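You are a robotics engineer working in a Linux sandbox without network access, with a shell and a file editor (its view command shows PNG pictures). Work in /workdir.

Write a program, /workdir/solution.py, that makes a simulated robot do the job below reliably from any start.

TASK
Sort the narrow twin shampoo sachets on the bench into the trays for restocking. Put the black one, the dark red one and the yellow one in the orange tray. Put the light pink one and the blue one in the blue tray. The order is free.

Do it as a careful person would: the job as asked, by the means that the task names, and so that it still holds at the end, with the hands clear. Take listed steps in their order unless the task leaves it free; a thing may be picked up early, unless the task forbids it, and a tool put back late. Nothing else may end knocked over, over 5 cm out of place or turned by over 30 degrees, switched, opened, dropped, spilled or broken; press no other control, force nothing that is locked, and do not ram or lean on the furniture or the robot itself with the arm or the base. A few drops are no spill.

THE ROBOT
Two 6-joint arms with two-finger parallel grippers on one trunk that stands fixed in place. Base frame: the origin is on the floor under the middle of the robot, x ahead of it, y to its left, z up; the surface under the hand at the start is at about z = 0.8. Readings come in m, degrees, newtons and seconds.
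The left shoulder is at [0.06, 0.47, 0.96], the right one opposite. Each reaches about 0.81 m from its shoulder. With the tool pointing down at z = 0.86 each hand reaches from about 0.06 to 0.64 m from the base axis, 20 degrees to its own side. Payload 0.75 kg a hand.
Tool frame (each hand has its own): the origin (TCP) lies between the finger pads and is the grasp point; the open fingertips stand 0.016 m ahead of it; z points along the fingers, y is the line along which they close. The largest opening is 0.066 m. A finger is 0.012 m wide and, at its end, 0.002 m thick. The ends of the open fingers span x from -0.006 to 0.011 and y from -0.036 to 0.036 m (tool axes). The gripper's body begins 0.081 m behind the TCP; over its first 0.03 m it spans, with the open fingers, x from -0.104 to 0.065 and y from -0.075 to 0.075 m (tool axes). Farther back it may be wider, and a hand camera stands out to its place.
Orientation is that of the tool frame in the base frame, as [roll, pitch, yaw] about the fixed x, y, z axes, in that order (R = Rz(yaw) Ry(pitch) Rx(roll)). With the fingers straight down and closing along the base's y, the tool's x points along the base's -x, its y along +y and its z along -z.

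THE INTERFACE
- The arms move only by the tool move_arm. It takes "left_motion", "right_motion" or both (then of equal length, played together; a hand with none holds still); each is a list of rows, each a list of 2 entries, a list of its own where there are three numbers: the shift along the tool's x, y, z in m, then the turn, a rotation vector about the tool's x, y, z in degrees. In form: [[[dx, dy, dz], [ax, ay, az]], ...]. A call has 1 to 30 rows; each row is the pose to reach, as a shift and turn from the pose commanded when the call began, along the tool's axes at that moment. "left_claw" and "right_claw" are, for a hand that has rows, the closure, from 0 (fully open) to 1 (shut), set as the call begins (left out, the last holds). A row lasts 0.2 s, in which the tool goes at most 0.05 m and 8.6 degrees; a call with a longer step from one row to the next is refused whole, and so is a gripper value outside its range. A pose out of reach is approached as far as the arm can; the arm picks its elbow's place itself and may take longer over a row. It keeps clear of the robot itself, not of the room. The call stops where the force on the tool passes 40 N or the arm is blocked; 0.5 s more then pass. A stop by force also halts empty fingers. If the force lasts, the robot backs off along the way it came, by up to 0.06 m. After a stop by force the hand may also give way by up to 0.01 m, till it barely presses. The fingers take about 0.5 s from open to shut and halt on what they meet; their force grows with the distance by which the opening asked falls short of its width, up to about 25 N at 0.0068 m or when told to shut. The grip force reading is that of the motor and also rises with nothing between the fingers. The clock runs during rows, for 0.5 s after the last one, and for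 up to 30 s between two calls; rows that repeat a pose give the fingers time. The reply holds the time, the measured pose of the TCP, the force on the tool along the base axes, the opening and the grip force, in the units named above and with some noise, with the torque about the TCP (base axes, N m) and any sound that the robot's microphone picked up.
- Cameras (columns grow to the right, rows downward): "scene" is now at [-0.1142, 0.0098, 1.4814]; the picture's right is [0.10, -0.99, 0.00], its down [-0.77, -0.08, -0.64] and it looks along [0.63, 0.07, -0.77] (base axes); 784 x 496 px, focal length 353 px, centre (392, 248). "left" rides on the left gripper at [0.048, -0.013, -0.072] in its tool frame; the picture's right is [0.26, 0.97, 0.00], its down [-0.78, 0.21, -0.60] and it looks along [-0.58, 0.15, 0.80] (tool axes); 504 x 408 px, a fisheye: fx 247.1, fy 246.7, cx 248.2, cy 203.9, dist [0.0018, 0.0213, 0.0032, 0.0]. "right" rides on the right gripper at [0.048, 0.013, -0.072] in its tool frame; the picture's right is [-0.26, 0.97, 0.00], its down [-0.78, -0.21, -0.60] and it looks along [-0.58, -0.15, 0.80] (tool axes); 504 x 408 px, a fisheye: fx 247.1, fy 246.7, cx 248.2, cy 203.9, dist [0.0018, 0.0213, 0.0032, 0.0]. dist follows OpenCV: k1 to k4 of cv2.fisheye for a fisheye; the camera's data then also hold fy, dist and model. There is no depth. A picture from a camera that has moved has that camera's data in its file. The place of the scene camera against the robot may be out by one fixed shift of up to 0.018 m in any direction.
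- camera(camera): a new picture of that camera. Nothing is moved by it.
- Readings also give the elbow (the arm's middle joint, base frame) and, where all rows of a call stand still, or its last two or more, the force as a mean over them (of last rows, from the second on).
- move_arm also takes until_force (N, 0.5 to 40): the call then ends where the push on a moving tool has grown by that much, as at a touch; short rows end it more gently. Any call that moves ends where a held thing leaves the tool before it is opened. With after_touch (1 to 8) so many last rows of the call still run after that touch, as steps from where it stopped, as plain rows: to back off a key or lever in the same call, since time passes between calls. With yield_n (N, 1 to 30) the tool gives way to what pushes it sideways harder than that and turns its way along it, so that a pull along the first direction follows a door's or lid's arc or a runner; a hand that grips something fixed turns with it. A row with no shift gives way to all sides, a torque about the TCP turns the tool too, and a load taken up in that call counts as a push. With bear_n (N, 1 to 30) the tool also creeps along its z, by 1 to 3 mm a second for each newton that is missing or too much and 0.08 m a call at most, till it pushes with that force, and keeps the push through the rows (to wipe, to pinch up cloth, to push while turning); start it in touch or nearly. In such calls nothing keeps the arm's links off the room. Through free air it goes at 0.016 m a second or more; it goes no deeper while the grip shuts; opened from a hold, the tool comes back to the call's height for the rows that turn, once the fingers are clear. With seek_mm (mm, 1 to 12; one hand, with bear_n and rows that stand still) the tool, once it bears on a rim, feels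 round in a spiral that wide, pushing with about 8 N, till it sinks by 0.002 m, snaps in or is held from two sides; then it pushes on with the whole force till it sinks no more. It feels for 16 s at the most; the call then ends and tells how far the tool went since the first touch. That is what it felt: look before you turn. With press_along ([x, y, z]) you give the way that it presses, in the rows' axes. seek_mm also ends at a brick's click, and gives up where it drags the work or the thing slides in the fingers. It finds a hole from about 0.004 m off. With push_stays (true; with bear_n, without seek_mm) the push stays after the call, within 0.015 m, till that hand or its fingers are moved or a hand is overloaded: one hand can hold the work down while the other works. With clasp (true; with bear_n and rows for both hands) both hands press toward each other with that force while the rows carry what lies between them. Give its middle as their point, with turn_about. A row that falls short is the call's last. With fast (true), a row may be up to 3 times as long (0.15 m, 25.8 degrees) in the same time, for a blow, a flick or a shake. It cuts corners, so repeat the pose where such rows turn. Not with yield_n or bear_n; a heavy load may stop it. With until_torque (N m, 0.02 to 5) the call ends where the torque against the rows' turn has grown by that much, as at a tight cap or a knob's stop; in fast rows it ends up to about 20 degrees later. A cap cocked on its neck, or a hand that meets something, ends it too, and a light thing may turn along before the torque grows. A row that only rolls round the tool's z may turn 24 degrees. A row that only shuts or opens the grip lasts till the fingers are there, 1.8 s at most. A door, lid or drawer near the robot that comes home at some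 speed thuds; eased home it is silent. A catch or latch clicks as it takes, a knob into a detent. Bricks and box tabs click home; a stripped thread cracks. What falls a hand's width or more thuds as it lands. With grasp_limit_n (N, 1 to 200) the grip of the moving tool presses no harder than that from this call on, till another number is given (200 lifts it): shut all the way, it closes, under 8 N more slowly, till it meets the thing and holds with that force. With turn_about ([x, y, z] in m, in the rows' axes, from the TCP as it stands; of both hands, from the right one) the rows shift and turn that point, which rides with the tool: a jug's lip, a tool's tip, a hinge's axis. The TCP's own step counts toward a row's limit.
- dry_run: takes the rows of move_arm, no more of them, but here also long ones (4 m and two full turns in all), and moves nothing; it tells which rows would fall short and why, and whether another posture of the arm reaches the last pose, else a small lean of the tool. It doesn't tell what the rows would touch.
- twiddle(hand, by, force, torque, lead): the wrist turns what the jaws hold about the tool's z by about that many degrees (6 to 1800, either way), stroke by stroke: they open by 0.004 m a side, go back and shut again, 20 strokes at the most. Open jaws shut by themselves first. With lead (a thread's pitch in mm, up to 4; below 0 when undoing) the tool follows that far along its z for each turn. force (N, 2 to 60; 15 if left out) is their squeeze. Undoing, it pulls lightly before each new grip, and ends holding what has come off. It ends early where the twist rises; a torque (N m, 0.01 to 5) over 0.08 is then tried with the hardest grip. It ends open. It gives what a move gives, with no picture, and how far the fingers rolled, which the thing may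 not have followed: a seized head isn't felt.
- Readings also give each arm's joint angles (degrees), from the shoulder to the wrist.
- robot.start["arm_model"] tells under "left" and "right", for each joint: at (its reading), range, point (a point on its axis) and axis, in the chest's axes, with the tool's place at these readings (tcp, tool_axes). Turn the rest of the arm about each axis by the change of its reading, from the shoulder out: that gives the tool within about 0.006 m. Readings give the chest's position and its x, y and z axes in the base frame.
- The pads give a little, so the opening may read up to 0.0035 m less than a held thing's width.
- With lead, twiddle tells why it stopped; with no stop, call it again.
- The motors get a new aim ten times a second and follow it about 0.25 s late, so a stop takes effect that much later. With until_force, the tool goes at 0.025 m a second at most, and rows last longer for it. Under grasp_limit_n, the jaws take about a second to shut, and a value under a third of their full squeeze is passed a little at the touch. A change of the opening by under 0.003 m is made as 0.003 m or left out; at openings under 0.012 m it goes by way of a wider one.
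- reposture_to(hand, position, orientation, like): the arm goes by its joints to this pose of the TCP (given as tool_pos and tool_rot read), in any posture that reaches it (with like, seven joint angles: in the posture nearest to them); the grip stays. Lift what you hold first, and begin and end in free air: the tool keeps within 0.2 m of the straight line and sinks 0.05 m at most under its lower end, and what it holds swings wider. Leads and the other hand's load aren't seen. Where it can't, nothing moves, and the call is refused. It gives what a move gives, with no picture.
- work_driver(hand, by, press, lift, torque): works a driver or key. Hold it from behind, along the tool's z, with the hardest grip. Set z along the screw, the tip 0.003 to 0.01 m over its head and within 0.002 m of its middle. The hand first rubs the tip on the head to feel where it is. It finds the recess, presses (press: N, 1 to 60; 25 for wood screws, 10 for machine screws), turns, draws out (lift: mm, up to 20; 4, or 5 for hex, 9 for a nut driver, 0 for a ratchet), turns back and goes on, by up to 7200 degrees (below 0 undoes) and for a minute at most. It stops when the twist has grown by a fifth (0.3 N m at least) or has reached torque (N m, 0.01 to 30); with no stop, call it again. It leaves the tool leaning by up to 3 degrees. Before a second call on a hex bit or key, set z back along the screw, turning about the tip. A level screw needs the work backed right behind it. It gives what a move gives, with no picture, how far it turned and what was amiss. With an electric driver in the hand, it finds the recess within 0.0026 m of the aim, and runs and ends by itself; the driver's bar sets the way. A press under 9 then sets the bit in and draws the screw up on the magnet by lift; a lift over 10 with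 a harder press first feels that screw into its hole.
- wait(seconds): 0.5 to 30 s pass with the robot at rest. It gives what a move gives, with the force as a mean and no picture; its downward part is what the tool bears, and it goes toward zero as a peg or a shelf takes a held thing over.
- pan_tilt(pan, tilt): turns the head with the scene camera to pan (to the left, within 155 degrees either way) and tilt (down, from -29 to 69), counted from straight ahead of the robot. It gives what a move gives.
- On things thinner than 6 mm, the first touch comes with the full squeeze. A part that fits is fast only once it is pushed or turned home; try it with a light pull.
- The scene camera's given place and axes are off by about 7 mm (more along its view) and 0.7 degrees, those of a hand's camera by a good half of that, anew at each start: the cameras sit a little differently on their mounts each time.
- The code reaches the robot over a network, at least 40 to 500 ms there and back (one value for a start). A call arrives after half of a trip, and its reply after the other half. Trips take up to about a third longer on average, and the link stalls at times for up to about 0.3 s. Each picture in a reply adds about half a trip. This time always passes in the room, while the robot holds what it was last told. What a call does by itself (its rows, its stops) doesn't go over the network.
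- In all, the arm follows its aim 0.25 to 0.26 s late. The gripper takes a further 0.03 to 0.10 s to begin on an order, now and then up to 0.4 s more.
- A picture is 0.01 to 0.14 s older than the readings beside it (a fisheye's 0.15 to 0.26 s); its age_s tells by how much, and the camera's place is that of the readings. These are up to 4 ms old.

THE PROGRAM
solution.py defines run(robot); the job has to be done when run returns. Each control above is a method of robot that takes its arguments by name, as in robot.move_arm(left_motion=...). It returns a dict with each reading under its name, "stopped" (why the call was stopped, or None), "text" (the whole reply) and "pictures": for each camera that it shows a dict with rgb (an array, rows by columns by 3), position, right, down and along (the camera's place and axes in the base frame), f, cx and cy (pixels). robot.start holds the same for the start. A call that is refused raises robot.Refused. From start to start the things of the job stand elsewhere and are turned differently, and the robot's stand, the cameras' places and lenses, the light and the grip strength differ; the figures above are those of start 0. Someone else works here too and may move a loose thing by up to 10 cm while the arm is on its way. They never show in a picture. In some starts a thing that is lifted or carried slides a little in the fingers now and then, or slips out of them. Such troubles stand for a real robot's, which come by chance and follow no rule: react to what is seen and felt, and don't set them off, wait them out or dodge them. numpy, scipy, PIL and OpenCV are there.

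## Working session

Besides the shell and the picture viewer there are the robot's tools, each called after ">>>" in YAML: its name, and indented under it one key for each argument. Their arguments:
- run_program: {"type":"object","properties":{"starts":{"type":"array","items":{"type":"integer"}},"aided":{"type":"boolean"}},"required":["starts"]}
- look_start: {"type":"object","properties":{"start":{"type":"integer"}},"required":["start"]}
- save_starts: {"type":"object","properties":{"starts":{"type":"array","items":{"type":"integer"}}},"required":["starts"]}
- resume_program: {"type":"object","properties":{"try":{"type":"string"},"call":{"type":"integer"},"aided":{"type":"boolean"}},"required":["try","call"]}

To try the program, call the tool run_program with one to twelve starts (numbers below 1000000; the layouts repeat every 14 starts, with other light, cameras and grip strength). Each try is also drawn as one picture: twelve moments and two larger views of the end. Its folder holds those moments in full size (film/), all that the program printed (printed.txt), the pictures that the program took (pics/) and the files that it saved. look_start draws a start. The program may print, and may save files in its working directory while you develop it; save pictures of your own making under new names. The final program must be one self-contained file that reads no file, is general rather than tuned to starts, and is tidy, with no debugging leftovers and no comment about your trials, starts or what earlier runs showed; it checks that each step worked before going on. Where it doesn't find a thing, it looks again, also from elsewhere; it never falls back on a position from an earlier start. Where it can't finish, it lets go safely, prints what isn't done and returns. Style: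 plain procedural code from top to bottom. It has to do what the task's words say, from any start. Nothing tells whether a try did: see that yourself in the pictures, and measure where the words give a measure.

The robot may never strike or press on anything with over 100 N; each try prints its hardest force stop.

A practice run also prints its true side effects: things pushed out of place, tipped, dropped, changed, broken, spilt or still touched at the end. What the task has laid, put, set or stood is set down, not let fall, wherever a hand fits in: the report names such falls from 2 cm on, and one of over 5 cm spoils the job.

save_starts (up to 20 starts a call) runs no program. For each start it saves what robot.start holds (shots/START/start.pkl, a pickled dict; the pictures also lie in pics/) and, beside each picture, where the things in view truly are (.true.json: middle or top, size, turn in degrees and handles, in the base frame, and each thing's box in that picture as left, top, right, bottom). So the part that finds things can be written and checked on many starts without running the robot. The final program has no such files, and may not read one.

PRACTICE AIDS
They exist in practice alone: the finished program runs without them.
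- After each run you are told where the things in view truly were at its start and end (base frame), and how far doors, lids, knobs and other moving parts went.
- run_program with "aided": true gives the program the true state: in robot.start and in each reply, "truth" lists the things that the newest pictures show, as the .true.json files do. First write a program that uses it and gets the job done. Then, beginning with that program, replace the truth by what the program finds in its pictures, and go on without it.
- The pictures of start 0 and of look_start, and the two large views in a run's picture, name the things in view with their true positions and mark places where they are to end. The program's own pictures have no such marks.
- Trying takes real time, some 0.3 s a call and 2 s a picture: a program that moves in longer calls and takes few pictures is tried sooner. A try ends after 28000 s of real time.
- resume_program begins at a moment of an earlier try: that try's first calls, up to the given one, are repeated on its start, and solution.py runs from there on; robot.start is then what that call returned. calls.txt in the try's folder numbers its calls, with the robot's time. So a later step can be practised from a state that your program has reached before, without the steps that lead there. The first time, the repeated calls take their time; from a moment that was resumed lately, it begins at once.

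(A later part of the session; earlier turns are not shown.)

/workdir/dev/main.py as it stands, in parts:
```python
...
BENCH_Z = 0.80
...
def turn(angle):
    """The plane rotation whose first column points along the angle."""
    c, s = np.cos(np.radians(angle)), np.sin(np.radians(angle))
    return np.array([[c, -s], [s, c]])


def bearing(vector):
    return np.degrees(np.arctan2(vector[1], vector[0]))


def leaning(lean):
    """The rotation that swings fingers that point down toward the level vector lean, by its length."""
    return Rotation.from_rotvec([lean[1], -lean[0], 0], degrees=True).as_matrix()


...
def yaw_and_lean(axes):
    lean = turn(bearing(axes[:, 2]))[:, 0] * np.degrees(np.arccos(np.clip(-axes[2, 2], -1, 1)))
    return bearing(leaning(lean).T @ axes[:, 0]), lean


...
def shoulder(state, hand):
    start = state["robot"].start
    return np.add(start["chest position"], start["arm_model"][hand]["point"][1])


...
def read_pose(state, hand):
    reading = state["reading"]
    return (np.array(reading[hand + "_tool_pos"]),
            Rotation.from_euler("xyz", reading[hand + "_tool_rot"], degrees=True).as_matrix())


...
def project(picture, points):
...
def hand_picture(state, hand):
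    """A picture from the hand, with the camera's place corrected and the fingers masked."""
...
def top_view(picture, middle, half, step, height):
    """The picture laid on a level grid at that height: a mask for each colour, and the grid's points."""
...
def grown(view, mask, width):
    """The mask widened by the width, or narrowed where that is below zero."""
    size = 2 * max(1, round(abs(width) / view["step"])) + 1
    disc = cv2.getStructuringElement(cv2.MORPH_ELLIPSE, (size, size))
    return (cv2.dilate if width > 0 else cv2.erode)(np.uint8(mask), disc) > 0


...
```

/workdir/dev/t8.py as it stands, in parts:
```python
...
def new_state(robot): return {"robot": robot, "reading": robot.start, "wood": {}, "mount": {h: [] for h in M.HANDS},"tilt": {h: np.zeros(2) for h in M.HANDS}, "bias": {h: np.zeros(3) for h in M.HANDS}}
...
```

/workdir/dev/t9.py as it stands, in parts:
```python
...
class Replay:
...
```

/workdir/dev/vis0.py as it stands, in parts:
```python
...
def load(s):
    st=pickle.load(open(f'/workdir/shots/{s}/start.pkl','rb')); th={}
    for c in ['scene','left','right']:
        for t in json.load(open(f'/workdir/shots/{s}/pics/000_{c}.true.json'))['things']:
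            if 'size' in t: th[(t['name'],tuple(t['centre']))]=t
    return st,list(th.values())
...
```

```bash
cd /workdir/dev; cat pv.py; cat show.py; cat calib.py; cat t9.py; cat t8.py | head -40; cat ed.py; cat ../runs/009_start1/printed.txt; ls ../runs/009_start1; nproc
```

```text
import sys,pickle,numpy as np,cv2
st,L=pickle.load(open(f'/workdir/runs/{sys.argv[1]}/log.pkl','rb'))
cols=int(sys.argv[2]); sc=float(sys.argv[3]); ims=[]
for i in map(int,sys.argv[4:]):
    n,kw,r=L[i-1]; assert n=='camera',(i,n)
    im=r['pictures'][kw['camera']]['rgb'].copy()
    if im.shape[1]!=504: im=np.ascontiguousarray(im[40:448,140:644])
    cv2.putText(im,str(i),(10,25),0,0.8,(255,255,0),2); ims.append(cv2.resize(im,None,fx=sc,fy=sc,interpolation=cv2.INTER_AREA))
    if 'truth' in r: print(i,[(t['name'][:6],t['centre'],t.get('yaw')) for t in r['truth'] if t['name'][:4] in('oran','soft','sham')])
while len(ims)%cols: ims.append(ims[0]*0)
cv2.imwrite('/workdir/my/a.png',np.vstack([np.hstack(ims[i:i+cols]) for i in range(0,len(ims),cols)])[...,::-1])
import sys,pickle,numpy as np
np.set_printoptions(precision=4,suppress=True,linewidth=220)
st,L=pickle.load(open(f'/workdir/runs/{sys.argv[1]}/log.pkl','rb'))
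a,b=int(sys.argv[2]),int(sys.argv[3])
for i,(n,kw,r) in enumerate(L[a-1:b],a):
    if n=='camera': print(i,'camera',kw['camera']); continue
    hs=[h for h in('left','right') if h+'_motion' in kw or kw.get('hand')==h]
    o={k:(round(v,3) if isinstance(v,float) else v) for k,v in kw.items() if 'motion' not in k}
    s=f"{i} {r['time_s']:.1f} {n[:4]} {o}"
    for h in hs:
        rows=kw.get(h+'_motion',[[[0]*3]*2])
        s+=f" {h[0]} n{len(rows)} d{(np.array(rows[-1][0])*1000).round(0)} -> {np.array(r[h+'_tool_pos'])} F{np.array(r[h+'_wrist_force'])} op {r[h+'_opening']} g {r[h+'_finger_force']}"
    print(s,(r['stopped'] or '')[:50])
from vis0 import *
from scipy.optimize import least_squares
ANG=np.radians(np.arange(0,360,5)); DIRS=np.column_stack([np.cos(ANG),np.sin(ANG)])
def hit(C,d,z): return C[:2]+d[:,:2]*((z-C[2])/np.minimum(d[:,2],-0.05))[:,None]
def rot2(y): c,s=np.cos(np.radians(y)),np.sin(np.radians(y)); return np.array([[c,-s],[s,c]])
def supp(a,b,r): return (a-r)*abs(DIRS[:,0])+(b-r)*abs(DIRS[:,1])+r
def tray_dist(C,d,x,y,yaw,dims):
    Q=rot2(yaw); p=(hit(C,d,0.86)-[x,y])@Q; c=(C[:2]-[x,y])@Q
    k=(C[2]-0.86)/(C[2]-0.80); k2=(C[2]-0.86)/(C[2]-0.856)
    h=np.maximum(supp(*dims[:3]),(1-k)*(DIRS@c)+k*supp(dims[3],dims[4],dims[2]))
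    h=np.maximum(h,(1-k2)*(DIRS@c)+k2*supp(*dims[:3]))
    return (p@DIRS.T-h).max(1)
def edge(mask,block,minarea=150):
    m=cv2.morphologyEx(mask.astype(np.uint8),cv2.MORPH_OPEN,np.ones((3,3)))
    cs=[c[:,0] for c in cv2.findContours(m,cv2.RETR_EXTERNAL,cv2.CHAIN_APPROX_NONE)[0] if cv2.contourArea(c)>minarea]
    if not cs: return np.zeros((0,2))
    p=np.vstack(cs); return p[~block[p[:,1],p[:,0]]].astype(float)
def blocked(c):
    dark=cv2.morphologyEx(c['black'].astype(np.uint8),cv2.MORPH_OPEN,np.ones((7,7)))
    b=cv2.dilate(dark,np.ones((9,9)))>0; b[:3]=b[-3:]=True; b[:,:3]=b[:,-3:]=True
    return b
def observe(pic,things):
    c,w=classify(pic['rgb']); b=blocked(c); obs=[]
    C=np.array(pic['position'])
    for t in things:
        if 'tray' in t['name'] and t['name'][:4] in('oran','soft'):
            m=c['orange tray'] if t['name'][0]=='o' else (c['blue tray']|c['blue'])
            d=rays(pic,edge(m,b)[::2])
            if len(d)<10: continue
            d=d[np.abs(tray_dist(C,d,*t['centre'][:2],t['yaw'],DIMS))<0.05]
            if len(d)>20: obs.append(('t',d,t))
        elif t['name'].startswith('shampoo') and 'size' in t and t['size'][0]>0.045:
            m=c['yellow']|c['pink']|c['red']|c['blue']|c['pale']
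            m=cv2.morphologyEx(m.astype(np.uint8),cv2.MORPH_CLOSE,np.ones((5,5)))
            d=rays(pic,edge(m,b)[::2])
            d=d[np.abs(sach_dist(C,d,t))<0.03]
            if len(d)>20: obs.append(('s',d,t))
    return obs
def sach_dist(C,d,t):
    Q=rot2(t['yaw']); z=np.full(len(d),0.807)
    for _ in range(3):
        p=np.abs((hit(C,d,z)-t['centre'][:2])@Q); z=0.802+0.012*np.clip(1-p[:,1]/0.065,0,1)
    return (p-np.array(t['size'][:2])/2).max(1)
DIMS=[0.1025,0.0725,0.012,0.09,0.06]
def resid(x,pic,tcp,obs,dims):
    Rr=Rot.from_rotvec(x[3:6],degrees=True); C=tcp+Rr.apply(np.array(pic['position'])-tcp)+x[:3]/1000
    out=[]
    for k,d,t in obs:
        d=Rr.apply(d); rng=np.linalg.norm(C-t['centre'])
        out.append((tray_dist(C,d,*t['centre'][:2],t['yaw'],dims) if k=='t' else sach_dist(C,d,t))/rng*250)
    return np.concatenate(out)
def fit(pic,tcp,things,dims=DIMS):
    obs=observe(pic,things); x=np.zeros(6)
    if len(obs)<2: return None,obs,None
    for fs in (10,3,1):
        r=least_squares(lambda x:np.r_[resid(x,pic,tcp,obs,dims),x[:3]/20,x[3:]/10],x,loss='cauchy',f_scale=fs); x=r.x
    return x,obs,np.median(np.abs(r.fun))
if __name__=='__main__':
    data=[]
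    for s in range(12):
        st,th=load(s)
        for h in('left','right'):
            pic=st['pictures'][h]; tcp=np.array(st[h+'_tool_pos']); x,obs,e=fit(pic,tcp,th)
            if x is None: continue
            print(s,h,x.round(1),len(obs),round(e,2),end=' | ' if h=='left' else '\n'); data.append((x,pic,tcp,obs))
    dims=np.array(DIMS)
    for it in range(4):
        r=least_squares(lambda q:np.concatenate([resid(x,p,t,o,q/1000) for x,p,t,o in data]),dims*1000,loss='cauchy',f_scale=1); dims=r.x/1000
        data=[(least_squares(lambda x:resid(x,p,t,o,dims),x,loss='cauchy',f_scale=1).x,p,t,o) for x,p,t,o in data]
        print(dims,np.median(np.abs(r.fun)))
import sys,time,pickle,glob,numpy as np,cv2
import main as M
from t8 import new_state
np.set_printoptions(precision=3,suppress=True,linewidth=200)
import re
NAMES=['blue','blue tray','dark red','orange tray','light pink','black','yellow']
def truth_of(s):
    """true spots by colour for a layout"""
    return TR[s%14]
TR={0:[(.281,-.04,95),(.579,-.046,3),(.325,.374,107),(.605,.175,97),(.263,-.227,80),(.346,.211,93),(.546,.472,-23)],
1:[(.324,-.086,-175),(.482,-.081,-85),(.282,.221,35),(.606,.166,-73),(.368,-.306,118),(.288,.065,-150),(.4,.375,115)],
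2:[(.309,-.113,135),(.661,-.132,171),(.378,.204,-42),(.604,.111,90),(.433,-.256,56),(.45,-.111,3),(.555,.411,68)],
3:[(.303,-.004,-144),(.53,-.037,-170),(.28,.165,146),(.654,.173,15),(.369,-.213,-154),(.491,.137,0),(.471,.511,72)],
4:[(.437,-.152,174),(.656,-.197,48),(.388,.229,16),(.587,.044,-161),(.31,-.249,47),(.267,-.034,101),(.513,.249,-98)],
5:[(.26,-.115,-52),(.585,-.083,21),(.392,.137,-172),(.625,.149,-150),(.258,-.268,81),(.302,.076,-169),(.349,.341,-64)],
6:[(.289,-.119,53),(.66,-.076,14),(.286,.233,-152),(.618,.123,176),(.393,-.307,63),(.411,.105,22),(.465,.357,103)],
7:[(.418,-.375,-164),(.596,-.349,-7),(.351,.157,-7),(.561,-.107,165),(.294,-.345,-102),(.251,-.087,-147),(.554,.139,58)],
8:[(.395,-.091,90),(.627,-.177,-177),(.288,.203,-90),(.591,.058,-83),(.33,-.21,-62),(.351,.008,-101),(.527,.389,-171)],
9:[(.463,-.178,169),(.67,-.168,91),(.341,.224,55),(.527,.079,-90),(.418,-.451,2),(.271,-.009,93),(.419,.329,90)],
10:[(.333,.027,-168),(.588,-.067,-14),(.325,.34,-49),(.639,.179,-116),(.385,-.279,19),(.429,.16,-157),(.486,.443,56)],
11:[(.443,-.01,-116),(.615,-.065,-96),(.336,.286,57),(.571,.158,-7),(.373,-.148,-134),(.291,.113,-162),(.537,.438,-59)]}
class Replay:
    def __init__(s,start): s.start=start
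    def camera(s,camera): return s.shot
    def pan_tilt(s,**k): return s.reading
    def move_arm(s,**k): return s.reading
if __name__=='__main__':
  for s in map(int,sys.argv[1:]) if len(sys.argv)>1 else range(12):
    st,L=pickle.load(open(f'../runs/006_start{s}/log.pkl','rb'))
    R=Replay(st); S=new_state(R)
    for k in (2,4,6):
        R.reading=S['reading']=L[k][2]; R.shot=L[k+1][2]; t0=time.time()
        sc=M.survey(S,0); f={**sc['trays'],**sc['sachets']}; out=''
        for n,t in zip(NAMES,truth_of(s)):
            if n in f: out+=' %s %4.0f %4.0f %3.0f |'%(n[:3]+n[-1],*(1000*(f[n][:2]-t[:2])),M.wrap(f[n][2]-t[2]-(0 if 'tray' in n else 90),180))
            else: out+=' %s  ---MISS---- |'%(n[:3]+n[-1])
        print(s,out,round(time.time()-t0,1))
import sys,time,pickle,numpy as np,cv2
import main as M
from vis0 import load,name_sachets
np.set_printoptions(precision=3,suppress=True,linewidth=200)
class Fake:
    def __init__(s,start): s.start=start; s.pics=start['pictures']
    def camera(s,camera): return {'pictures':s.pics}
def new_state(robot): return {"robot": robot, "reading": robot.start, "wood": {}, "mount": {h: [] for h in M.HANDS},"tilt": {h: np.zeros(2) for h in M.HANDS}, "bias": {h: np.zeros(3) for h in M.HANDS}}
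if __name__=='__main__':
  for s in range(14):
    st,th=load(s); S=new_state(Fake(st)); out=[]
    t0=time.time()
    for t in th:
        if 'tray' in t['name']:
            tr=np.array([*t['centre'][:2],t['yaw']])
            for h in M.HANDS:
                p=M.plan_release(S,h,tr,0)
                if p:
                    y,l=M.yaw_and_lean(p[2]); uv=(p[1][:2]-tr[:2])@M.turn(tr[2])
                    print(s,t['name'][:4],h,'cost %.0f z %.3f'%(p[0],p[1][2]),'uv',uv*1000,'lean',(l@M.turn(y)).round(),'skew',round(M.wrap(y-tr[2],180)),'room %.0f'%(1000*M.hand_clearance(p[1],p[2],M.RELEASE_OPENING,M.rim_points(tr))),'roll',round(M.wrist_roll(S,h,M.within_reach(S,h,p[1],p[2]),p[2])))
    #print(time.time()-t0)
  L=pickle.load(open('../runs/003_start0/log.pkl','rb')); P=[r for r in L if 'tag' in r]
  R=Fake(L[0]); S=new_state(R); ims=[]
  for i,col in [(1,'light pink'),(2,'light pink'),(3,'light pink'),(13,'blue'),(19,'black'),(25,'black'),(26,'black'),(29,'dark red')]:
    R.pics=P[i]['pictures']; S['reading']=P[i]['state']; h=list(R.pics)[0]; t0=time.time()
    sp=M.sight_sachet(S,h,col,np.append(M.pose(S,h)[0][:2],0)); print(i,sp,S['mount'][h][-1:],round(time.time()-t0,1))
    pic=M.hand_picture(S,h); im=pic['rgb'].copy(); im[pic['open']==0]//=2; im[pic['open']==0]+=np.uint8([0,60,0])
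    if sp is not None:
        q=np.array([[1,1],[1,-1],[-1,-1],[-1,1],[1,1]])*M.SACHET; q=np.vstack([np.linspace(q[k],q[k+1],10) for k in range(4)])@M.turn(sp[2]).T+sp[:2]
        cv2.polylines(im,[np.int32(M.project(pic,np.column_stack([q,np.full(40,M.SACHET_Z)])))],True,(0,255,0),1)
    ims.append(cv2.resize(im,None,fx=0.75,fy=0.75,interpolation=cv2.INTER_AREA))
  cv2.imwrite('../my/a.png',np.vstack([np.hstack(ims[:4]),np.hstack(ims[4:])])[...,::-1])
import re
class Ed:
    def __init__(s,f='main.py'): s.f=f; s.s=open(f).read()
    def rep(s,a,b):
        assert s.s.count(a)==1,(s.s.count(a),a)
        s.s=s.s.replace(a,b)
    def _m(s,name):
        m=re.search(r'^def %s\(.*?(?=^\n\n|\Z)'%name,s.s,re.S|re.M); assert m,name
        return m
    def func(s,name,new):
        m=s._m(name); s.s=s.s[:m.start()]+new.strip('\n')+'\n'+s.s[m.end():]
    def before(s,name,new):
        m=s._m(name); s.s=s.s[:m.start()]+new.strip('\n')+'\n\n\n'+s.s[m.start():]
    def drop(s,name):
        m=s._m(name); s.s=s.s[:m.start()]+s.s[m.end()+2:]
    def save(s): open(s.f,'w').write(s.s)
survey {'orange tray': [0.637, 0.189, 107.53], 'blue tray': [0.509, -0.063, 94.463], 'yellow': [0.419, 0.398, 25.636], 'dark red': [0.302, 0.244, 124.726], 'black': [0.308, 0.086, 120.433], 'blue': [0.345, -0.067, 95.492], 'light pink': [0.386, -0.292, 27.444]}
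light pink (np.float64(5.645161825325326), 'right', None) 8.3
  light pink: at the touch z 0.8167, off 0.0031 0.0009, tilt [-7.5  1.7]
    pinch 0.007 [-0.0007 -0.0001  0.0022] 0.0023 17.0
  tray [ 0.4664 -0.1001 92.9463]
  close [ 0.471  -0.0971 93.222 ]
  release 0.0 [ 0.471  -0.0971  0.831 ] [-0.0015 -0.0004 -0.0026] (np.float64(-86.77796247205298), array([0., 0.]))
  tray after [ 0.45877216 -0.10312145 92.64493342]
survey {'orange tray': [0.638, 0.189, 107.512], 'blue tray': [0.504, -0.064, 93.212], 'yellow': [0.419, 0.398, 25.296], 'dark red': [0.302, 0.244, 124.875], 'black': [0.307, 0.086, 120.247], 'blue': [0.345, -0.067, 95.405]}
blue (np.float64(6.3127324469850645), 'right', None) 68.4
  blue: at the touch z 0.8204, off 0.0002 -0.0019, tilt [-7.5  1.7]
    pinch 0.0044 [-0.0005  0.0003  0.    ] 0.0008 27.0
  blue: at the touch z 0.8213, off 0.0047 -0.0060, tilt [-7.5  1.7]
    pinch 0.0047 [ 0.0003 -0.0016 -0.0009] 0.0016 13.4
   STOP 79 stopped in row 5 (right hand): the held thing left the tool; the commanded pose is now the measured one
survey {'orange tray': [0.637, 0.189, 107.537], 'blue tray': [0.504, -0.065, 93.338], 'yellow': [0.419, 0.398, 25.371], 'dark red': [0.302, 0.244, 124.836], 'black': [0.308, 0.086, 120.253], 'blue': [0.332, -0.077, 93.616]}
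blue (np.float64(6.18157795729637), 'right', None) 125.2
  blue: at the touch z 0.8180, off 0.0420 0.0018, tilt [-7.7 -5. ]
  blue: at the touch z 0.8175, off 0.0017 0.0013, tilt [-7.7 -5. ]
    pinch 0.0054 [-0.0016 -0.0005  0.0003] 0.002 27.1
  tray [ 0.4687 -0.1126 91.3168]
  tray [ 0.4698 -0.111  90.7881]
  close [ 0.474  -0.1002 89.6712]
  release 0.0 [ 0.474  -0.1002  0.838 ] [ 0.      0.0011 -0.0004] (np.float64(-90.32879805659257), array([0., 0.]))
  tray after [ 0.46623784 -0.11405336 93.09601341]
survey {'orange tray': [0.637, 0.189, 107.48], 'blue tray': [0.504, -0.064, 93.295], 'yellow': [0.419, 0.398, 25.539], 'dark red': [0.302, 0.244, 124.982], 'black': [0.308, 0.086, 120.321]}
yellow (np.float64(10.454045092816955), 'left', None) 195.9
  yellow: at the touch z 0.8162, off 0.0018 0.0036, tilt [-0.8 -0.8]
    pinch 0.0048 [-0.0012  0.0002  0.0001] 0.002 16.4
  tray [  0.603    0.1631 109.6785]
  close [  0.6039   0.1642 110.1126]
  release 3.9 [0.6039 0.1642 0.8356] [ 0.0012  0.0006 -0.0004] (np.float64(-69.8873872445744), array([10.21429322, -5.74345229]))
  tray after [  0.60299774   0.16442668 109.57957998]
survey {'orange tray': [0.637, 0.189, 107.482], 'blue tray': [0.504, -0.065, 93.301], 'dark red': [0.302, 0.244, 124.757], 'black': [0.307, 0.086, 120.189]}
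dark red (np.float64(8.79569708379728), 'left', None) 254.6
  dark red: at the touch z 0.8167, off 0.0024 0.0012, tilt [-2.1  0.2]
    pinch 0.0058 [-0.0014  0.0016  0.0002] 0.002 16.3
  tray [  0.6025   0.1701 110.263 ]
  close [  0.5985   0.1738 109.7343]
  release 3.3 [0.5985 0.1738 0.8413] [-0.0006  0.0013  0.0002] (np.float64(109.73432210316807), array([ 7.08070492, -3.89503836]))
  tray after [  0.60151005   0.17139633 109.86267371]
survey {'orange tray': [0.637, 0.189, 107.492], 'blue tray': [0.504, -0.064, 93.291], 'dark red': [0.899, 0.302, 89.982], 'black': [0.307, 0.086, 120.538]}
black (np.float64(7.838247320011611), 'left', None) 309.2
  black: at the touch z 0.8169, off 0.0019 0.0018, tilt [-2.1  0.2]
    pinch 0.005 [-0.001   0.0003  0.0002] 0.002 16.2
  tray [  0.6027   0.1705 110.0368]
  close [  0.5983   0.1744 109.5243]
  release 3.4 [0.5983 0.1744 0.8484] [0.0003 0.0016 0.0015] (np.float64(109.52426270263761), array([ 7.25546276, -3.98428756]))
   STOP 254 stopped in row 1 (left hand): the force on the tool passed its limit at 40 N (the readings are from after the stop); the commanded pose is now the measured one
  tray after [  0.60147108   0.17184085 109.87604958]
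survey {'orange tray': [0.637, 0.189, 107.492], 'blue tray': [0.504, -0.064, 93.332], 'dark red': [0.899, 0.285, 90.189], 'black': [0.714, -0.696, 39.426]}
placed ['light pink', 'blue', 'yellow', 'dark red', 'black']
real 824 cpu 37
calls.txt
film
film.png
log.pkl
pics
printed.txt
solution.py
2
```

```bash
cd /workdir/dev; python3 pv.py 009_start1 4 0.7 50 53 56 58 63 70 76 87 90 93 95 99
```

```text
50 [('shampo', [0.324, -0.086, 0.808], -175.0), ('soften', [0.477, -0.083, 0.83], -87.0), ('shampo', [0.282, 0.221, 0.809], 35.0), ('orange', [0.606, 0.166, 0.83], -73.0), ('shampo', [0.475, -0.082, 0.808], None), ('shampo', [0.288, 0.065, 0.809], -150.0), ('shampo', [0.4, 0.375, 0.808], 115.0)]
53 [('shampo', [0.324, -0.086, 0.808], -175.0), ('soften', [0.477, -0.083, 0.83], -87.0), ('shampo', [0.282, 0.221, 0.809], 35.0), ('orange', [0.606, 0.166, 0.83], -73.0), ('shampo', [0.475, -0.082, 0.808], None), ('shampo', [0.288, 0.065, 0.809], -150.0), ('shampo', [0.4, 0.375, 0.808], 115.0)]
56 [('shampo', [0.324, -0.086, 0.808], -175.0), ('soften', [0.477, -0.083, 0.83], -87.0), ('shampo', [0.282, 0.221, 0.809], 35.0), ('orange', [0.606, 0.166, 0.83], -73.0), ('shampo', [0.475, -0.082, 0.808], None), ('shampo', [0.288, 0.065, 0.809], -150.0), ('shampo', [0.4, 0.375, 0.808], 115.0)]
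58 [('shampo', [0.324, -0.086, 0.808], -175.0), ('soften', [0.477, -0.083, 0.83], -87.0), ('shampo', [0.282, 0.221, 0.809], 35.0), ('orange', [0.606, 0.166, 0.83], -73.0), ('shampo', [0.475, -0.082, 0.808], None), ('shampo', [0.288, 0.065, 0.809], -150.0), ('shampo', [0.4, 0.375, 0.808], 115.0)]
63 [('shampo', [0.324, -0.086, 0.808], -175.0), ('soften', [0.477, -0.083, 0.83], -87.0), ('shampo', [0.282, 0.221, 0.809], 35.0), ('orange', [0.606, 0.166, 0.83], -73.0), ('shampo', [0.475, -0.082, 0.808], None), ('shampo', [0.288, 0.065, 0.809], -150.0), ('shampo', [0.4, 0.375, 0.808], 115.0)]
70 [('shampo', [0.329, -0.083, 0.803], None), ('soften', [0.477, -0.083, 0.83], -87.0), ('shampo', [0.282, 0.221, 0.809], 35.0), ('orange', [0.606, 0.166, 0.83], -73.0), ('shampo', [0.475, -0.082, 0.808], None), ('shampo', [0.288, 0.065, 0.809], -150.0), ('shampo', [0.4, 0.375, 0.808], 115.0)]
76 [('shampo', [0.329, -0.083, 0.803], None), ('soften', [0.477, -0.083, 0.83], -87.0), ('shampo', [0.282, 0.221, 0.809], 35.0), ('orange', [0.606, 0.166, 0.83], -73.0), ('shampo', [0.475, -0.082, 0.808], None), ('shampo', [0.288, 0.065, 0.809], -150.0), ('shampo', [0.4, 0.375, 0.808], 115.0)]
87 [('shampo', [0.313, -0.095, 0.803], None), ('soften', [0.477, -0.083, 0.83], -87.0), ('shampo', [0.282, 0.221, 0.809], 35.0), ('orange', [0.606, 0.166, 0.83], -73.0), ('shampo', [0.475, -0.082, 0.808], None), ('shampo', [0.288, 0.065, 0.809], -150.0), ('shampo', [0.4, 0.375, 0.808], 115.0)]
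90 [('shampo', [0.313, -0.095, 0.803], None), ('soften', [0.477, -0.083, 0.83], -87.0), ('shampo', [0.282, 0.221, 0.809], 35.0), ('orange', [0.606, 0.166, 0.83], -73.0), ('shampo', [0.475, -0.082, 0.808], None), ('shampo', [0.288, 0.065, 0.809], -150.0), ('shampo', [0.4, 0.375, 0.808], 115.0)]
93 [('shampo', [0.313, -0.095, 0.803], None), ('soften', [0.477, -0.083, 0.83], -87.0), ('shampo', [0.282, 0.221, 0.809], 35.0), ('orange', [0.606, 0.166, 0.83], -73.0), ('shampo', [0.475, -0.082, 0.808], None), ('shampo', [0.288, 0.065, 0.809], -150.0), ('shampo', [0.4, 0.375, 0.808], 115.0)]
95 [('shampo', [0.313, -0.095, 0.803], None), ('soften', [0.477, -0.083, 0.83], -87.0), ('shampo', [0.282, 0.221, 0.809], 35.0), ('orange', [0.606, 0.166, 0.83], -73.0), ('shampo', [0.475, -0.082, 0.808], None), ('shampo', [0.288, 0.065, 0.809], -150.0), ('shampo', [0.4, 0.375, 0.808], 115.0)]
99 [('shampo', [0.313, -0.095, 0.803], None), ('soften', [0.477, -0.083, 0.83], -87.0), ('shampo', [0.282, 0.221, 0.809], 35.0), ('orange', [0.606, 0.166, 0.83], -73.0), ('shampo', [0.475, -0.082, 0.808], None), ('shampo', [0.288, 0.065, 0.809], -150.0), ('shampo', [0.4, 0.375, 0.808], 115.0)]
```

View /workdir/my/a.png

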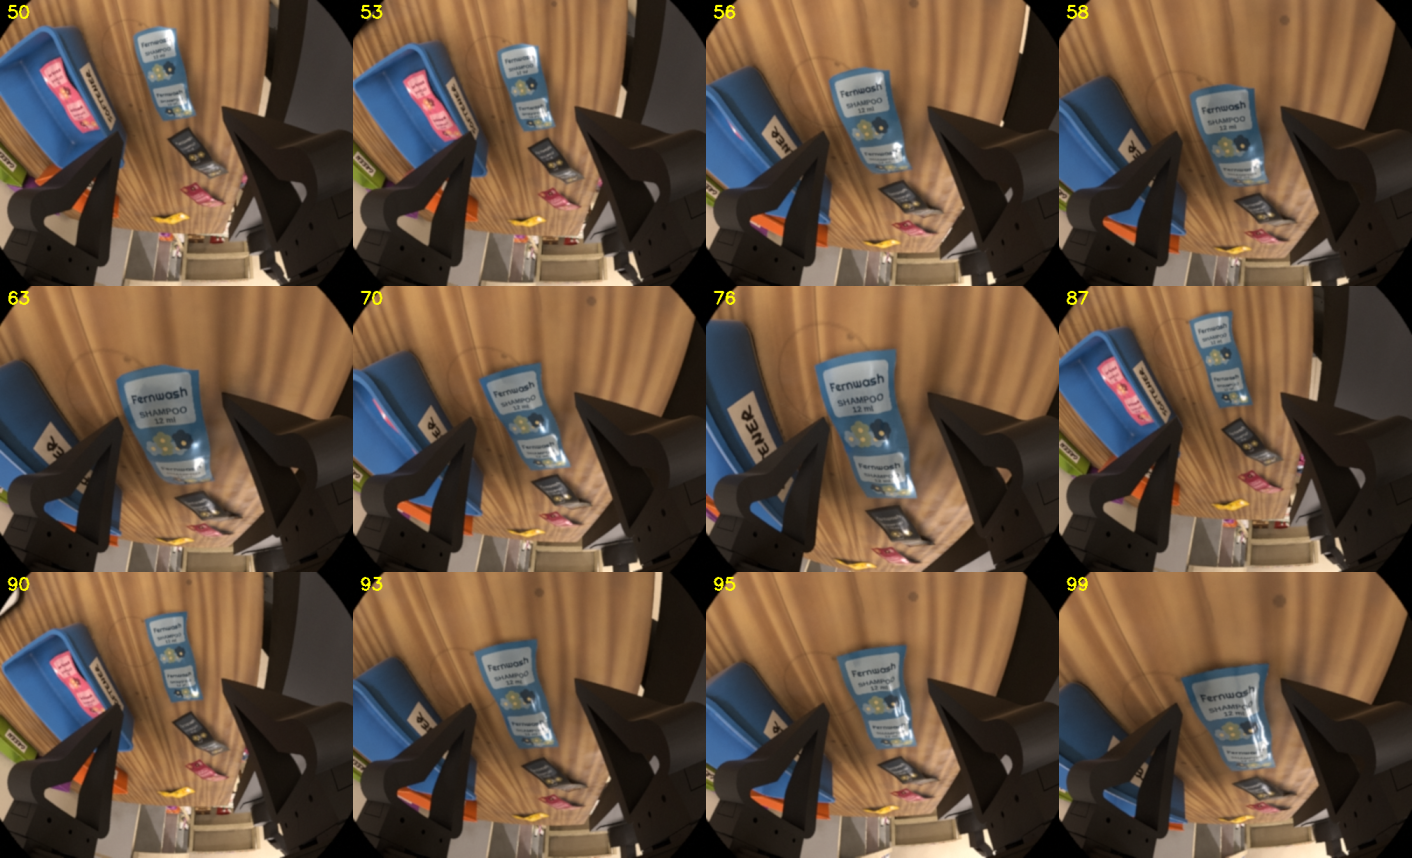

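```bash
cd /workdir/dev; cat > t11.py <<'EOF'
import sys,pickle,numpy as np,cv2
import main as M, calib
from t8 import new_state
from t9 import Replay
from scipy.spatial.transform import Rotation as Rot
np.set_printoptions(precision=3,suppress=True,linewidth=200)
st,L=pickle.load(open(f'../runs/{sys.argv[1]}/log.pkl','rb'))
R=Replay(st); S=new_state(R); last=st
for i,(n,kw,r) in enumerate(L,1):
    if n!='camera': last=r; continue
    h=kw['camera']
    if h=='scene': continue
    S['reading']=last; R.shot=r
    nm=len(S['mount'][h]); pic=M.hand_picture(S,h)
    tcp,ax=M.read_pose(S,h)
    x,obs,e=calib.fit(r['pictures'][h],tcp,[t for t in r['truth'] if t.get('yaw') is not None])
    s=f"{i} {h[0]} tcp{tcp} yaw {M.yaw_and_lean(ax)[0]:.0f} op {last[h+'_opening']:.3f} mount {(S['mount'][h][-1]*1000).round(1) if len(S['mount'][h])>nm else '-'}"
    if x is not None:
        z=Rot.from_rotvec(x[3:],degrees=True).apply([0,0,-1]); lean=np.degrees(z[:2])@M.turn(M.bearing(tcp-M.shoulder(S,h)))
        s+=f" | shift {x[:3].round(0)} rot {x[3:].round(1)} lean(rad,tan) {lean.round(1)} n{len(obs)} e{e:.1f}"
    print(s)
EOF
python3 t11.py 009_start1
```

```text
1 l tcp[0.346 0.235 1.095] yaw 180 op 0.066 mount [-0.3  6.7  3.7] | shift [ 5. -9.  5.] rot [ 0.6  0.7 -2.7] lean(rad,tan) [-1.   0.1] n5 e0.6
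2 r tcp[ 0.341 -0.096  1.046] yaw -180 op 0.066 mount [-7.2 -4.2  1.5] | shift [-8. 12.  3.] rot [ 2.3 -0.1  1.7] lean(rad,tan) [1.8 1.3] n5 e0.8
9 r tcp[ 0.375 -0.297  0.937] yaw -153 op 0.066 mount [-7.  -3.9  1.2] | shift [-8.  5.  2.] rot [ 2.4 -1.4  1.2] lean(rad,tan) [2.4 1.4] n3 e1.1
11 r tcp[ 0.351 -0.322  0.93 ] yaw -152 op 0.066 mount [-6.8 -4.   1.9] | shift [-7.  5.  4.] rot [ 2.2 -1.3  1.1] lean(rad,tan) [2.2 1.4] n3 e1.2
14 r tcp[ 0.347 -0.325  0.856] yaw -153 op 0.066 mount [-7.3 -4.1  2.3] | shift [-7.  4.  4.] rot [ 2.1 -1.4  0.6] lean(rad,tan) [2.2 1.3] n3 e1.5
17 r tcp[ 0.331 -0.328  0.846] yaw -151 op 0.066 mount [-6.6 -4.   1.7] | shift [-8.  6.  1.] rot [ 0.4 -3.   0.1] lean(rad,tan) [ 2.9 -1.1] n2 e1.4
23 r tcp[ 0.35  -0.319  0.817] yaw -150 op 0.066 mount - | shift [-8.  4.  3.] rot [ 1.5 -2.1 -0.2] lean(rad,tan) [2.5 0.3] n2 e1.7
30 r tcp[ 0.473 -0.14   0.961] yaw -85 op 0.002 mount - | shift [-1.  0. -1.] rot [2.4 0.4 2.1] lean(rad,tan) [1.2 2.2] n3 e0.9
32 r tcp[ 0.466 -0.103  0.919] yaw -87 op 0.002 mount - | shift [-2. -1.  0.] rot [2.1 0.5 2. ] lean(rad,tan) [1. 2.] n3 e1.4
37 r tcp[ 0.469 -0.098  0.828] yaw -87 op 0.002 mount - | shift [-52.  -2.  -6.] rot [ 14.5 -25.8  -1.4] lean(rad,tan) [27.5 -6.7] n4 e0.0
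39 r tcp[ 0.469 -0.097  0.828] yaw -87 op 0.054 mount - | shift [-20.  -7.   5.] rot [ 1.7 -2.2 -0.4] lean(rad,tan) [ 2.8 -0.2] n3 e6.9
44 r tcp[ 0.473 -0.145  0.965] yaw -87 op 0.066 mount - | shift [-2. -1. -1.] rot [ 3.  -0.2  1.8] lean(rad,tan) [2.  2.3] n3 e1.0
50 r tcp[ 0.307 -0.111  0.934] yaw -84 op 0.066 mount - | shift [-8.  1.  1.] rot [ 2.5 -0.8  1.1] lean(rad,tan) [2.5 0.8] n5 e1.1
53 r tcp[ 0.315 -0.132  0.936] yaw -85 op 0.066 mount [-6.5 -3.4  1.1] | shift [-8.  1.  1.] rot [ 2.6 -1.   1.1] lean(rad,tan) [2.6 0.8] n4 e1.2
56 r tcp[ 0.315 -0.132  0.857] yaw -85 op 0.066 mount - | shift [-8.  2. 10.] rot [-0.4  0.  -0.4] lean(rad,tan) [-0.3 -0.2] n5 e4.2
58 r tcp[ 0.322 -0.142  0.846] yaw -84 op 0.066 mount [-8.6 -3.5  4.3] | shift [-7. -0. 11.] rot [-1.1  0.7  0.1] lean(rad,tan) [-1.3 -0.1] n5 e5.3
63 r tcp[ 0.325 -0.127  0.82 ] yaw -84 op 0.066 mount [-6.7 -3.6  2.9] | shift [ -4.   6. -14.] rot [  3.3 -19.3  -3.5] lean(rad,tan) [ 13.7 -13.4] n3 e0.0
70 r tcp[ 0.329 -0.138  0.85 ] yaw -83 op 0.066 mount - | shift [-53. 115. -51.] rot [ 4.9  1.2 -7.8] lean(rad,tan) [3.4 3.8] n4 e0.0
76 r tcp[ 0.33  -0.116  0.821] yaw -76 op 0.066 mount [-7.  -3.8  2. ] | shift [ 55.  13. -30.] rot [ 7.2  0.3 11.1] lean(rad,tan) [5.  5.1] n2 e0.0
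87 r tcp[ 0.293 -0.12   0.935] yaw -86 op 0.066 mount - | shift [-17.   6.   7.] rot [ 1.8 -0.3 -0.1] lean(rad,tan) [1.7 0.7] n3 e0.7
90 r tcp[ 0.305 -0.14   0.937] yaw -87 op 0.066 mount - | shift [-18.  13.   1.] rot [ 0.6 -2.  -2. ] lean(rad,tan) [ 1.6 -1.3] n4 e2.2
93 r tcp[ 0.302 -0.143  0.856] yaw -87 op 0.066 mount [-7.  -3.5  1.6] | shift [ -5.   3. -14.] rot [ 0.6 -4.9  0.6] lean(rad,tan) [ 3.4 -3.6] n4 e9.3
95 r tcp[ 0.314 -0.148  0.848] yaw -85 op 0.066 mount [-6.7 -3.4  1.8] | shift [-22.  77. -45.] rot [5.8 3.9 0.1] lean(rad,tan) [2.1 6.6] n4 e0.0
99 r tcp[ 0.316 -0.145  0.818] yaw -86 op 0.066 mount [-6.4 -4.1  2.2] | shift [ 44.  45. -15.] rot [ 5.  -6.1  8.9] lean(rad,tan) [ 7.8 -1.1] n2 e0.0
104 r tcp[ 0.313 -0.116  0.849] yaw -83 op 0.066 mount [-7.5 -3.1  2. ] | shift [-44.  94. -46.] rot [ 5.1  1.6 -7. ] lean(rad,tan) [3.4 4.1] n3 e0.0
109 r tcp[ 0.314 -0.104  0.818] yaw -86 op 0.066 mount [-6.6 -3.6  1.7] | shift [  7.  63. -16.] rot [ 4.1 -1.7  4.1] lean(rad,tan) [4.3 1.2] n3 e0.0
116 r tcp[ 0.467 -0.142  0.971] yaw -86 op 0.002 mount - | shift [-8. -0. -4.] rot [ 2.4 -3.4  0.8] lean(rad,tan) [ 4.2 -0.2] n2 e0.6
119 r tcp[ 0.47  -0.164  0.959] yaw -89 op 0.002 mount - | shift [-66.   4. -87.] rot [ 33.2 -61.    7.8] lean(rad,tan) [53.5 -3.5] n2 e0.0
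122 r tcp[ 0.471 -0.111  0.92 ] yaw -89 op 0.002 mount - | shift [  3. -32.   1.] rot [3.1 1.8 0.5] lean(rad,tan) [0.7 3.5] n2 e3.8
126 r tcp[ 0.474 -0.099  0.838] yaw -90 op 0.002 mount - | shift [ -3. -32.   2.] rot [ 2.9 -2.1  0.4] lean(rad,tan) [3.5 0.8] n2 e0.7
128 r tcp[ 0.474 -0.099  0.837] yaw -90 op 0.053 mount - | shift [ 20. -52. -14.] rot [12.4  1.3 13.8] lean(rad,tan) [ 6.  10.8] n2 e3.8
133 r tcp[ 0.474 -0.149  0.973] yaw -90 op 0.066 mount - | shift [-4. -1. -2.] rot [ 3.  -1.5  1.3] lean(rad,tan) [3.  1.5] n2 e0.5
139 l tcp[0.407 0.392 0.932] yaw -154 op 0.066 mount [-1.3  6.7  3.2] | shift [-10.  -7.  -1.] rot [ 0.9 -4.4 -2.2] lean(rad,tan) [4.2 1.7] n2 e0.9
141 l tcp[0.391 0.366 0.933] yaw -153 op 0.066 mount [-0.5  6.5  2.9] | shift [-8. -4. -4.] rot [-0.1 -4.6 -3.1] lean(rad,tan) [4.4 1.2] n2 e0.9
144 l tcp[0.385 0.365 0.856] yaw -153 op 0.066 mount [-0.7  6.4  3.1]
146 l tcp[0.383 0.366 0.846] yaw -153 op 0.066 mount [-0.8  6.8  3.3]
153 l tcp[0.402 0.37  0.816] yaw -153 op 0.066 mount [-0.1  9.3  0.9]
160 l tcp[0.571 0.151 0.977] yaw -72 op 0.002 mount - | shift [ -34.  -60. -140.] rot [ 29.2 -49.8  15.4] lean(rad,tan) [15.9 45.7] n2 e2.9
162 l tcp[0.6   0.161 0.92 ] yaw -70 op 0.002 mount - | shift [10. -7.  0.] rot [ 0.5  0.6 -3.2] lean(rad,tan) [-0.8  0.2] n3 e1.3
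167 l tcp[0.605 0.165 0.835] yaw -70 op 0.002 mount - | shift [ 12. -34.   5.] rot [6.1 0.8 3.1] lean(rad,tan) [-3.8  4.8] n2 e3.0
169 l tcp[0.605 0.164 0.835] yaw -70 op 0.054 mount -
174 l tcp[0.561 0.154 0.968] yaw -70 op 0.066 mount [-2.7  6.4  3.4] | shift [11.  1. -0.] rot [ 1.5  1.6 -2.6] lean(rad,tan) [-2.1  0.4] n2 e0.6
180 l tcp[0.272 0.229 0.935] yaw 125 op 0.066 mount - | shift [-2. -1.  6.] rot [ 0.3  0.6 -2.6] lean(rad,tan) [-0.6 -0.2] n3 e0.9
183 l tcp[0.267 0.231 0.855] yaw 128 op 0.066 mount [0.  5.1 3.2] | shift [-3. -1.  5.] rot [ 0.1  0.3 -2.9] lean(rad,tan) [-0.3 -0.1] n3 e1.5
185 l tcp[0.267 0.236 0.847] yaw 128 op 0.066 mount [-0.   5.3  3.5] | shift [-3. -2.  5.] rot [ 0.5 -0.1 -2.6] lean(rad,tan) [-0.3  0.5] n3 e1.9
191 l tcp[0.277 0.222 0.817] yaw 126 op 0.066 mount - | shift [-3. -2.  5.] rot [ 0.9 -0.2 -2.5] lean(rad,tan) [-0.6  0.7] n3 e1.9
198 l tcp[0.574 0.231 0.964] yaw 107 op 0.002 mount - | shift [-2. -2. -2.] rot [-0.2  0.3 -3. ] lean(rad,tan) [-0.2 -0.3] n2 e0.8
200 l tcp[0.604 0.169 0.92 ] yaw 110 op 0.002 mount - | shift [-3.  1. -1.] rot [ 0.1  0.8 -2.8] lean(rad,tan) [-0.7 -0.3] n2 e0.7
205 l tcp[0.598 0.175 0.842] yaw 110 op 0.002 mount - | shift [-14.  34.   2.] rot [-0.6  0.  -0.5] lean(rad,tan) [ 0.3 -0.5] n2 e3.8
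207 l tcp[0.599 0.174 0.841] yaw 110 op 0.054 mount -
212 l tcp[0.567 0.227 0.968] yaw 109 op 0.066 mount -
218 l tcp[0.273 0.077 0.934] yaw 120 op 0.066 mount [-0.2  5.2  3. ] | shift [-4.  2.  2.] rot [ 0.2 -0.3 -3. ] lean(rad,tan) [-0.   0.3] n2 e1.2
221 l tcp[0.275 0.081 0.856] yaw 123 op 0.066 mount [0.1 5.4 3.7] | shift [-16.  -5.   4.] rot [ 0.8 -0.7 -1.1] lean(rad,tan) [-0.3  1. ] n2 e1.3
227 l tcp[0.261 0.157 0.855] yaw 121 op 0.066 mount - | shift [-17.   6.   8.] rot [ 0.4 -0.  -2.2] lean(rad,tan) [-0.3  0.2] n2 e1.2
229 l tcp[0.262 0.16  0.847] yaw 121 op 0.066 mount - | shift [-16.   7.   8.] rot [ 0.4  0.2 -2.4] lean(rad,tan) [-0.4  0.1] n2 e1.1
235 l tcp[0.272 0.145 0.817] yaw 121 op 0.066 mount -
242 l tcp[0.574 0.229 0.971] yaw 108 op 0.002 mount - | shift [-2. -2. -3.] rot [-0.4  0.2 -3. ] lean(rad,tan) [ 0.  -0.4] n2 e0.5
244 l tcp[0.603 0.172 0.92 ] yaw 110 op 0.002 mount - | shift [-3.  1. -0.] rot [ 0.1  0.6 -2.8] lean(rad,tan) [-0.6 -0.2] n2 e0.8
249 l tcp[0.599 0.176 0.85 ] yaw 110 op 0.002 mount - | shift [-14.  33.   2.] rot [-0.8 -0.2 -0.7] lean(rad,tan) [ 0.6 -0.6] n2 e2.7
251 l tcp[0.6   0.175 0.85 ] yaw 110 op 0.053 mount -
257 l tcp[0.564 0.232 0.968] yaw 110 op 0.066 mount -
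```

```bash
cd /workdir/dev; cat > t12.py <<'EOF'
import sys,pickle,time,numpy as np,cv2
import main as M, calib
from main import *
from t8 import new_state
from t9 import Replay
from scipy.ndimage import map_coordinates
np.set_printoptions(precision=3,suppress=True,linewidth=200)

def grain(picture, middle):
    view = top_view(picture, middle, 0.16, 0.0015, BENCH_Z)
    pixels = np.float32(project(picture, np.dstack([view["points"], np.full(view["seen"].shape, BENCH_Z)])))
    light = cv2.remap(np.ascontiguousarray(picture["tones"][...,2]), pixels, None, cv2.INTER_LINEAR)
    wood = np.float32(grown(view, view["wood"], -0.004))
    fine, coarse = (cv2.GaussianBlur(light * wood, (0, 0), s) / (cv2.GaussianBlur(wood, (0, 0), s) + 1e-3) for s in (1.2, 6))
    view["grain"] = wood * (fine - coarse); view["bare"]=wood>0
    return view

def measure(high, low, middle, free):
    a, b = grain(high, middle), grain(low, middle)
    use = b["bare"].copy(); use[::2]=False; use[:,::2]=False
    pts = b["points"][use]; val = b["grain"][use]
    rays = np.column_stack([pts, np.full(len(pts), BENCH_Z)]) - b["eye"]
    def warp(q):
        R = leaning(q[:2])
        d = rays @ R.T
        h = b["eye"][2] - BENCH_Z + q[2]/1000
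        X = d * (h / -d[:, 2:])
        e = (X - (a["eye"] - b["eye"]) - q[3:6]/1000) @ R @ Rotation.from_rotvec(q[6:9],degrees=True).as_matrix()
        p = a["eye"][:2] + e[:, :2] * ((a["eye"][2] - BENCH_Z) / -e[:, 2:])
        return map_coordinates(a["grain"], ((p - a["points"][0, 0]) / a["step"]).T, order=1)
    def corr(w):
        return w @ val / np.sqrt((w @ w) * (val[w != 0] @ val[w != 0]) + 1e-12)
    best = max(((corr(warp(np.array([x,y,z,0,0,0,0,0,0.]))),x,y,z) for x in np.arange(-8,9,1.) for y in np.arange(-8,9,1.) for z in (0,)))
    sig = np.array([5,5,10,*free])
    def res(q):
        w = warp(q)
        return np.concatenate([(w - val) * (w!=0) / val.std() * 0.3, q/sig])
    r = least_squares(res, np.array([*best[1:],0,0,0,0,0,0.]), loss='soft_l1', f_scale=0.3, diff_step=None, x_scale=sig, max_nfev=30)
    return best, r.x, corr(warp(r.x)), a, b

if __name__=='__main__':
 for run in sys.argv[1:]:
  st,L=pickle.load(open(f'../runs/{run}/log.pkl','rb'))
  R=Replay(st); S=new_state(R); last=st; prev=None
  for i,(n,kw,r) in enumerate(L,1):
    if n!='camera': last=r; continue
    h=kw['camera']
    if h=='scene': continue
    S['reading']=last; R.shot=r
    pic=M.hand_picture(S,h); tcp,ax=M.read_pose(S,h)
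    if prev and prev[0]==h and prev[2][2]-tcp[2]>0.06 and last[h+'_opening']>0.06 and tcp[2]<0.9:
        x,obs,e=calib.fit(prev[3]['pictures'][h],prev[2],[t for t in prev[3]['truth'] if t.get('yaw') is not None])
        tr='-' if x is None else f"{np.degrees(Rotation.from_rotvec(x[3:],degrees=True).apply([0,0,-1])[:2]).round(1)} n{len(obs)} e{e:.1f}"
        print(run,i,h[0],'true',tr)
        for free in ([.01]*3+[.01]*3,[2,2,2,.3,.3,.3]):
            t0=time.time(); best,q,c,a,b=measure(prev[1],pic,pic['position'][:2]*0.3+0.7*tcp[:2],free)
            print('     ',np.round(best,2),q.round(1),round(c,2),round(time.time()-t0,1))
        cv2.imwrite('../my/a.png',cv2.resize(np.uint8(np.clip(np.hstack([a['grain'],b['grain']])*800+128,0,255)),None,fx=2.5,fy=2.5))
    prev=(h,pic,tcp,r)
EOF
python3 t12.py 009_start1 009_start2
```

```text
009_start1 14 r true [1.3 2.3] n3 e1.2
      [0.94 1.   3.   0.  ] [ 1.4  2.8  0.2 -0.   0.  -0.   0.   0.   0. ] 0.95 0.3
      [0.94 1.   3.   0.  ] [ 1.5  2.4  0.2 -0.  -0.  -0.1  0.1  0.   0.2] 0.95 0.3
009_start1 56 r true [1.  2.6] n4 e1.2
      [0.9 0.  4.  0. ] [ 0.1  3.8  0.1  0.  -0.  -0.   0.  -0.  -0. ] 0.91 0.5
      [0.9 0.  4.  0. ] [ 0.   3.9  0.  -0.   0.  -0.   0.  -0.   0. ] 0.91 0.2
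009_start1 93 r true [2.  0.5] n4 e2.2
      [0.93 0.   3.   0.  ] [ 0.   2.7  0.  -0.   0.   0.   0.   0.   0. ] 0.93 0.2
      [0.93 0.   3.   0.  ] [ 0.   2.7  0.  -0.   0.1  0.   0.   0.  -0. ] 0.93 0.3
009_start1 144 l true [ 4.6 -0.2] n2 e0.9
      [0.97 0.   1.   0.  ] [ 0.   0.5  0.4 -0.   0.  -0.  -0.   0.  -0. ] 0.97 0.3
      [0.97 0.   1.   0.  ] [ 0.   0.8  0.2 -0.1 -0.1 -0.  -0.   0.  -0.1] 0.97 0.2
009_start1 183 l true [-0.6  0.3] n3 e0.9
      [0.95 0.   0.   0.  ] [0. 0. 0. 0. 0. 0. 0. 0. 0.] 0.95 0.1
      [0.95 0.   0.   0.  ] [0. 0. 0. 0. 0. 0. 0. 0. 0.] 0.95 0.1
009_start1 221 l true [0.3 0.2] n2 e1.2
      [0.91 1.   1.   0.  ] [ 0.8  0.9  0.   0.  -0.   0.  -0.  -0.  -0. ] 0.92 0.3
      [0.91 1.   1.   0.  ] [ 0.9  1.   0.   0.1 -0.   0.  -0.   0.  -0. ] 0.92 0.2
009_start2 15 l true [-0.8 -4.2] n3 e0.9
      [ 0.94  0.   -4.    0.  ] [-0.  -3.9 -0.4  0.  -0.   0.  -0.  -0.  -0. ] 0.95 0.3
      [ 0.94  0.   -4.    0.  ] [-0.  -3.4 -0.   0.   0.2 -0.  -0.1 -0.  -0.4] 0.96 0.2
009_start2 52 l true [-2.4 -2.3] n2 e0.7
      [ 0.88 -3.   -1.    0.  ] [-3.  -1.1  0.9 -0.  -0.  -0.   0.   0.  -0. ] 0.9 0.3
      [ 0.88 -3.   -1.    0.  ] [-1.6 -1.   0.3 -0.  -0.1 -0.8  0.   0.5 -0.6] 0.97 0.4
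009_start2 94 r true [-1.9  1.2] n4 e0.8
      [ 0.84 -4.    5.    0.  ] [-3.6  4.4  1.3 -0.  -0.  -0.  -0.   0.   0. ] 0.87 0.3
      [ 0.84 -4.    5.    0.  ] [-1.5  2.2  0.2  0.2 -0.1 -0.9 -0.1  0.6 -0.1] 0.96 0.2
009_start2 133 r true [ 0.1 -0.3] n2 e0.7
      [ 0.88 -1.    1.    0.  ] [-0.9  1.1  0.3 -0.  -0.  -0.  -0.   0.   0. ] 0.89 0.3
      [ 0.88 -1.    1.    0.  ] [-0.7  1.   0.3 -0.   0.6 -0.1  0.1  0.1  0.4] 0.92 0.3
009_start2 173 r true [-2.3  2.1] n2 e0.6
      [ 0.9 -3.   2.   0. ] [-2.6  2.4 -0.1  0.   0.   0.  -0.  -0.   0. ] 0.91 0.2
      [ 0.9 -3.   2.   0. ] [-2.5  2.1 -0.  -0.   0.2 -0.   0.  -0.   0.3] 0.92 0.2
009_start2 207 l true [-2.8 -1. ] n2 e0.4
      [ 0.83 -4.   -2.    0.  ] [-3.9 -2.3  2.9 -0.   0.  -0.   0.   0.  -0. ] 0.88 0.3
      [ 0.83 -4.   -2.    0.  ] [-2.1 -1.7  0.2 -0.   0.1 -0.6  0.2  0.7 -0.5] 0.93 0.2
```

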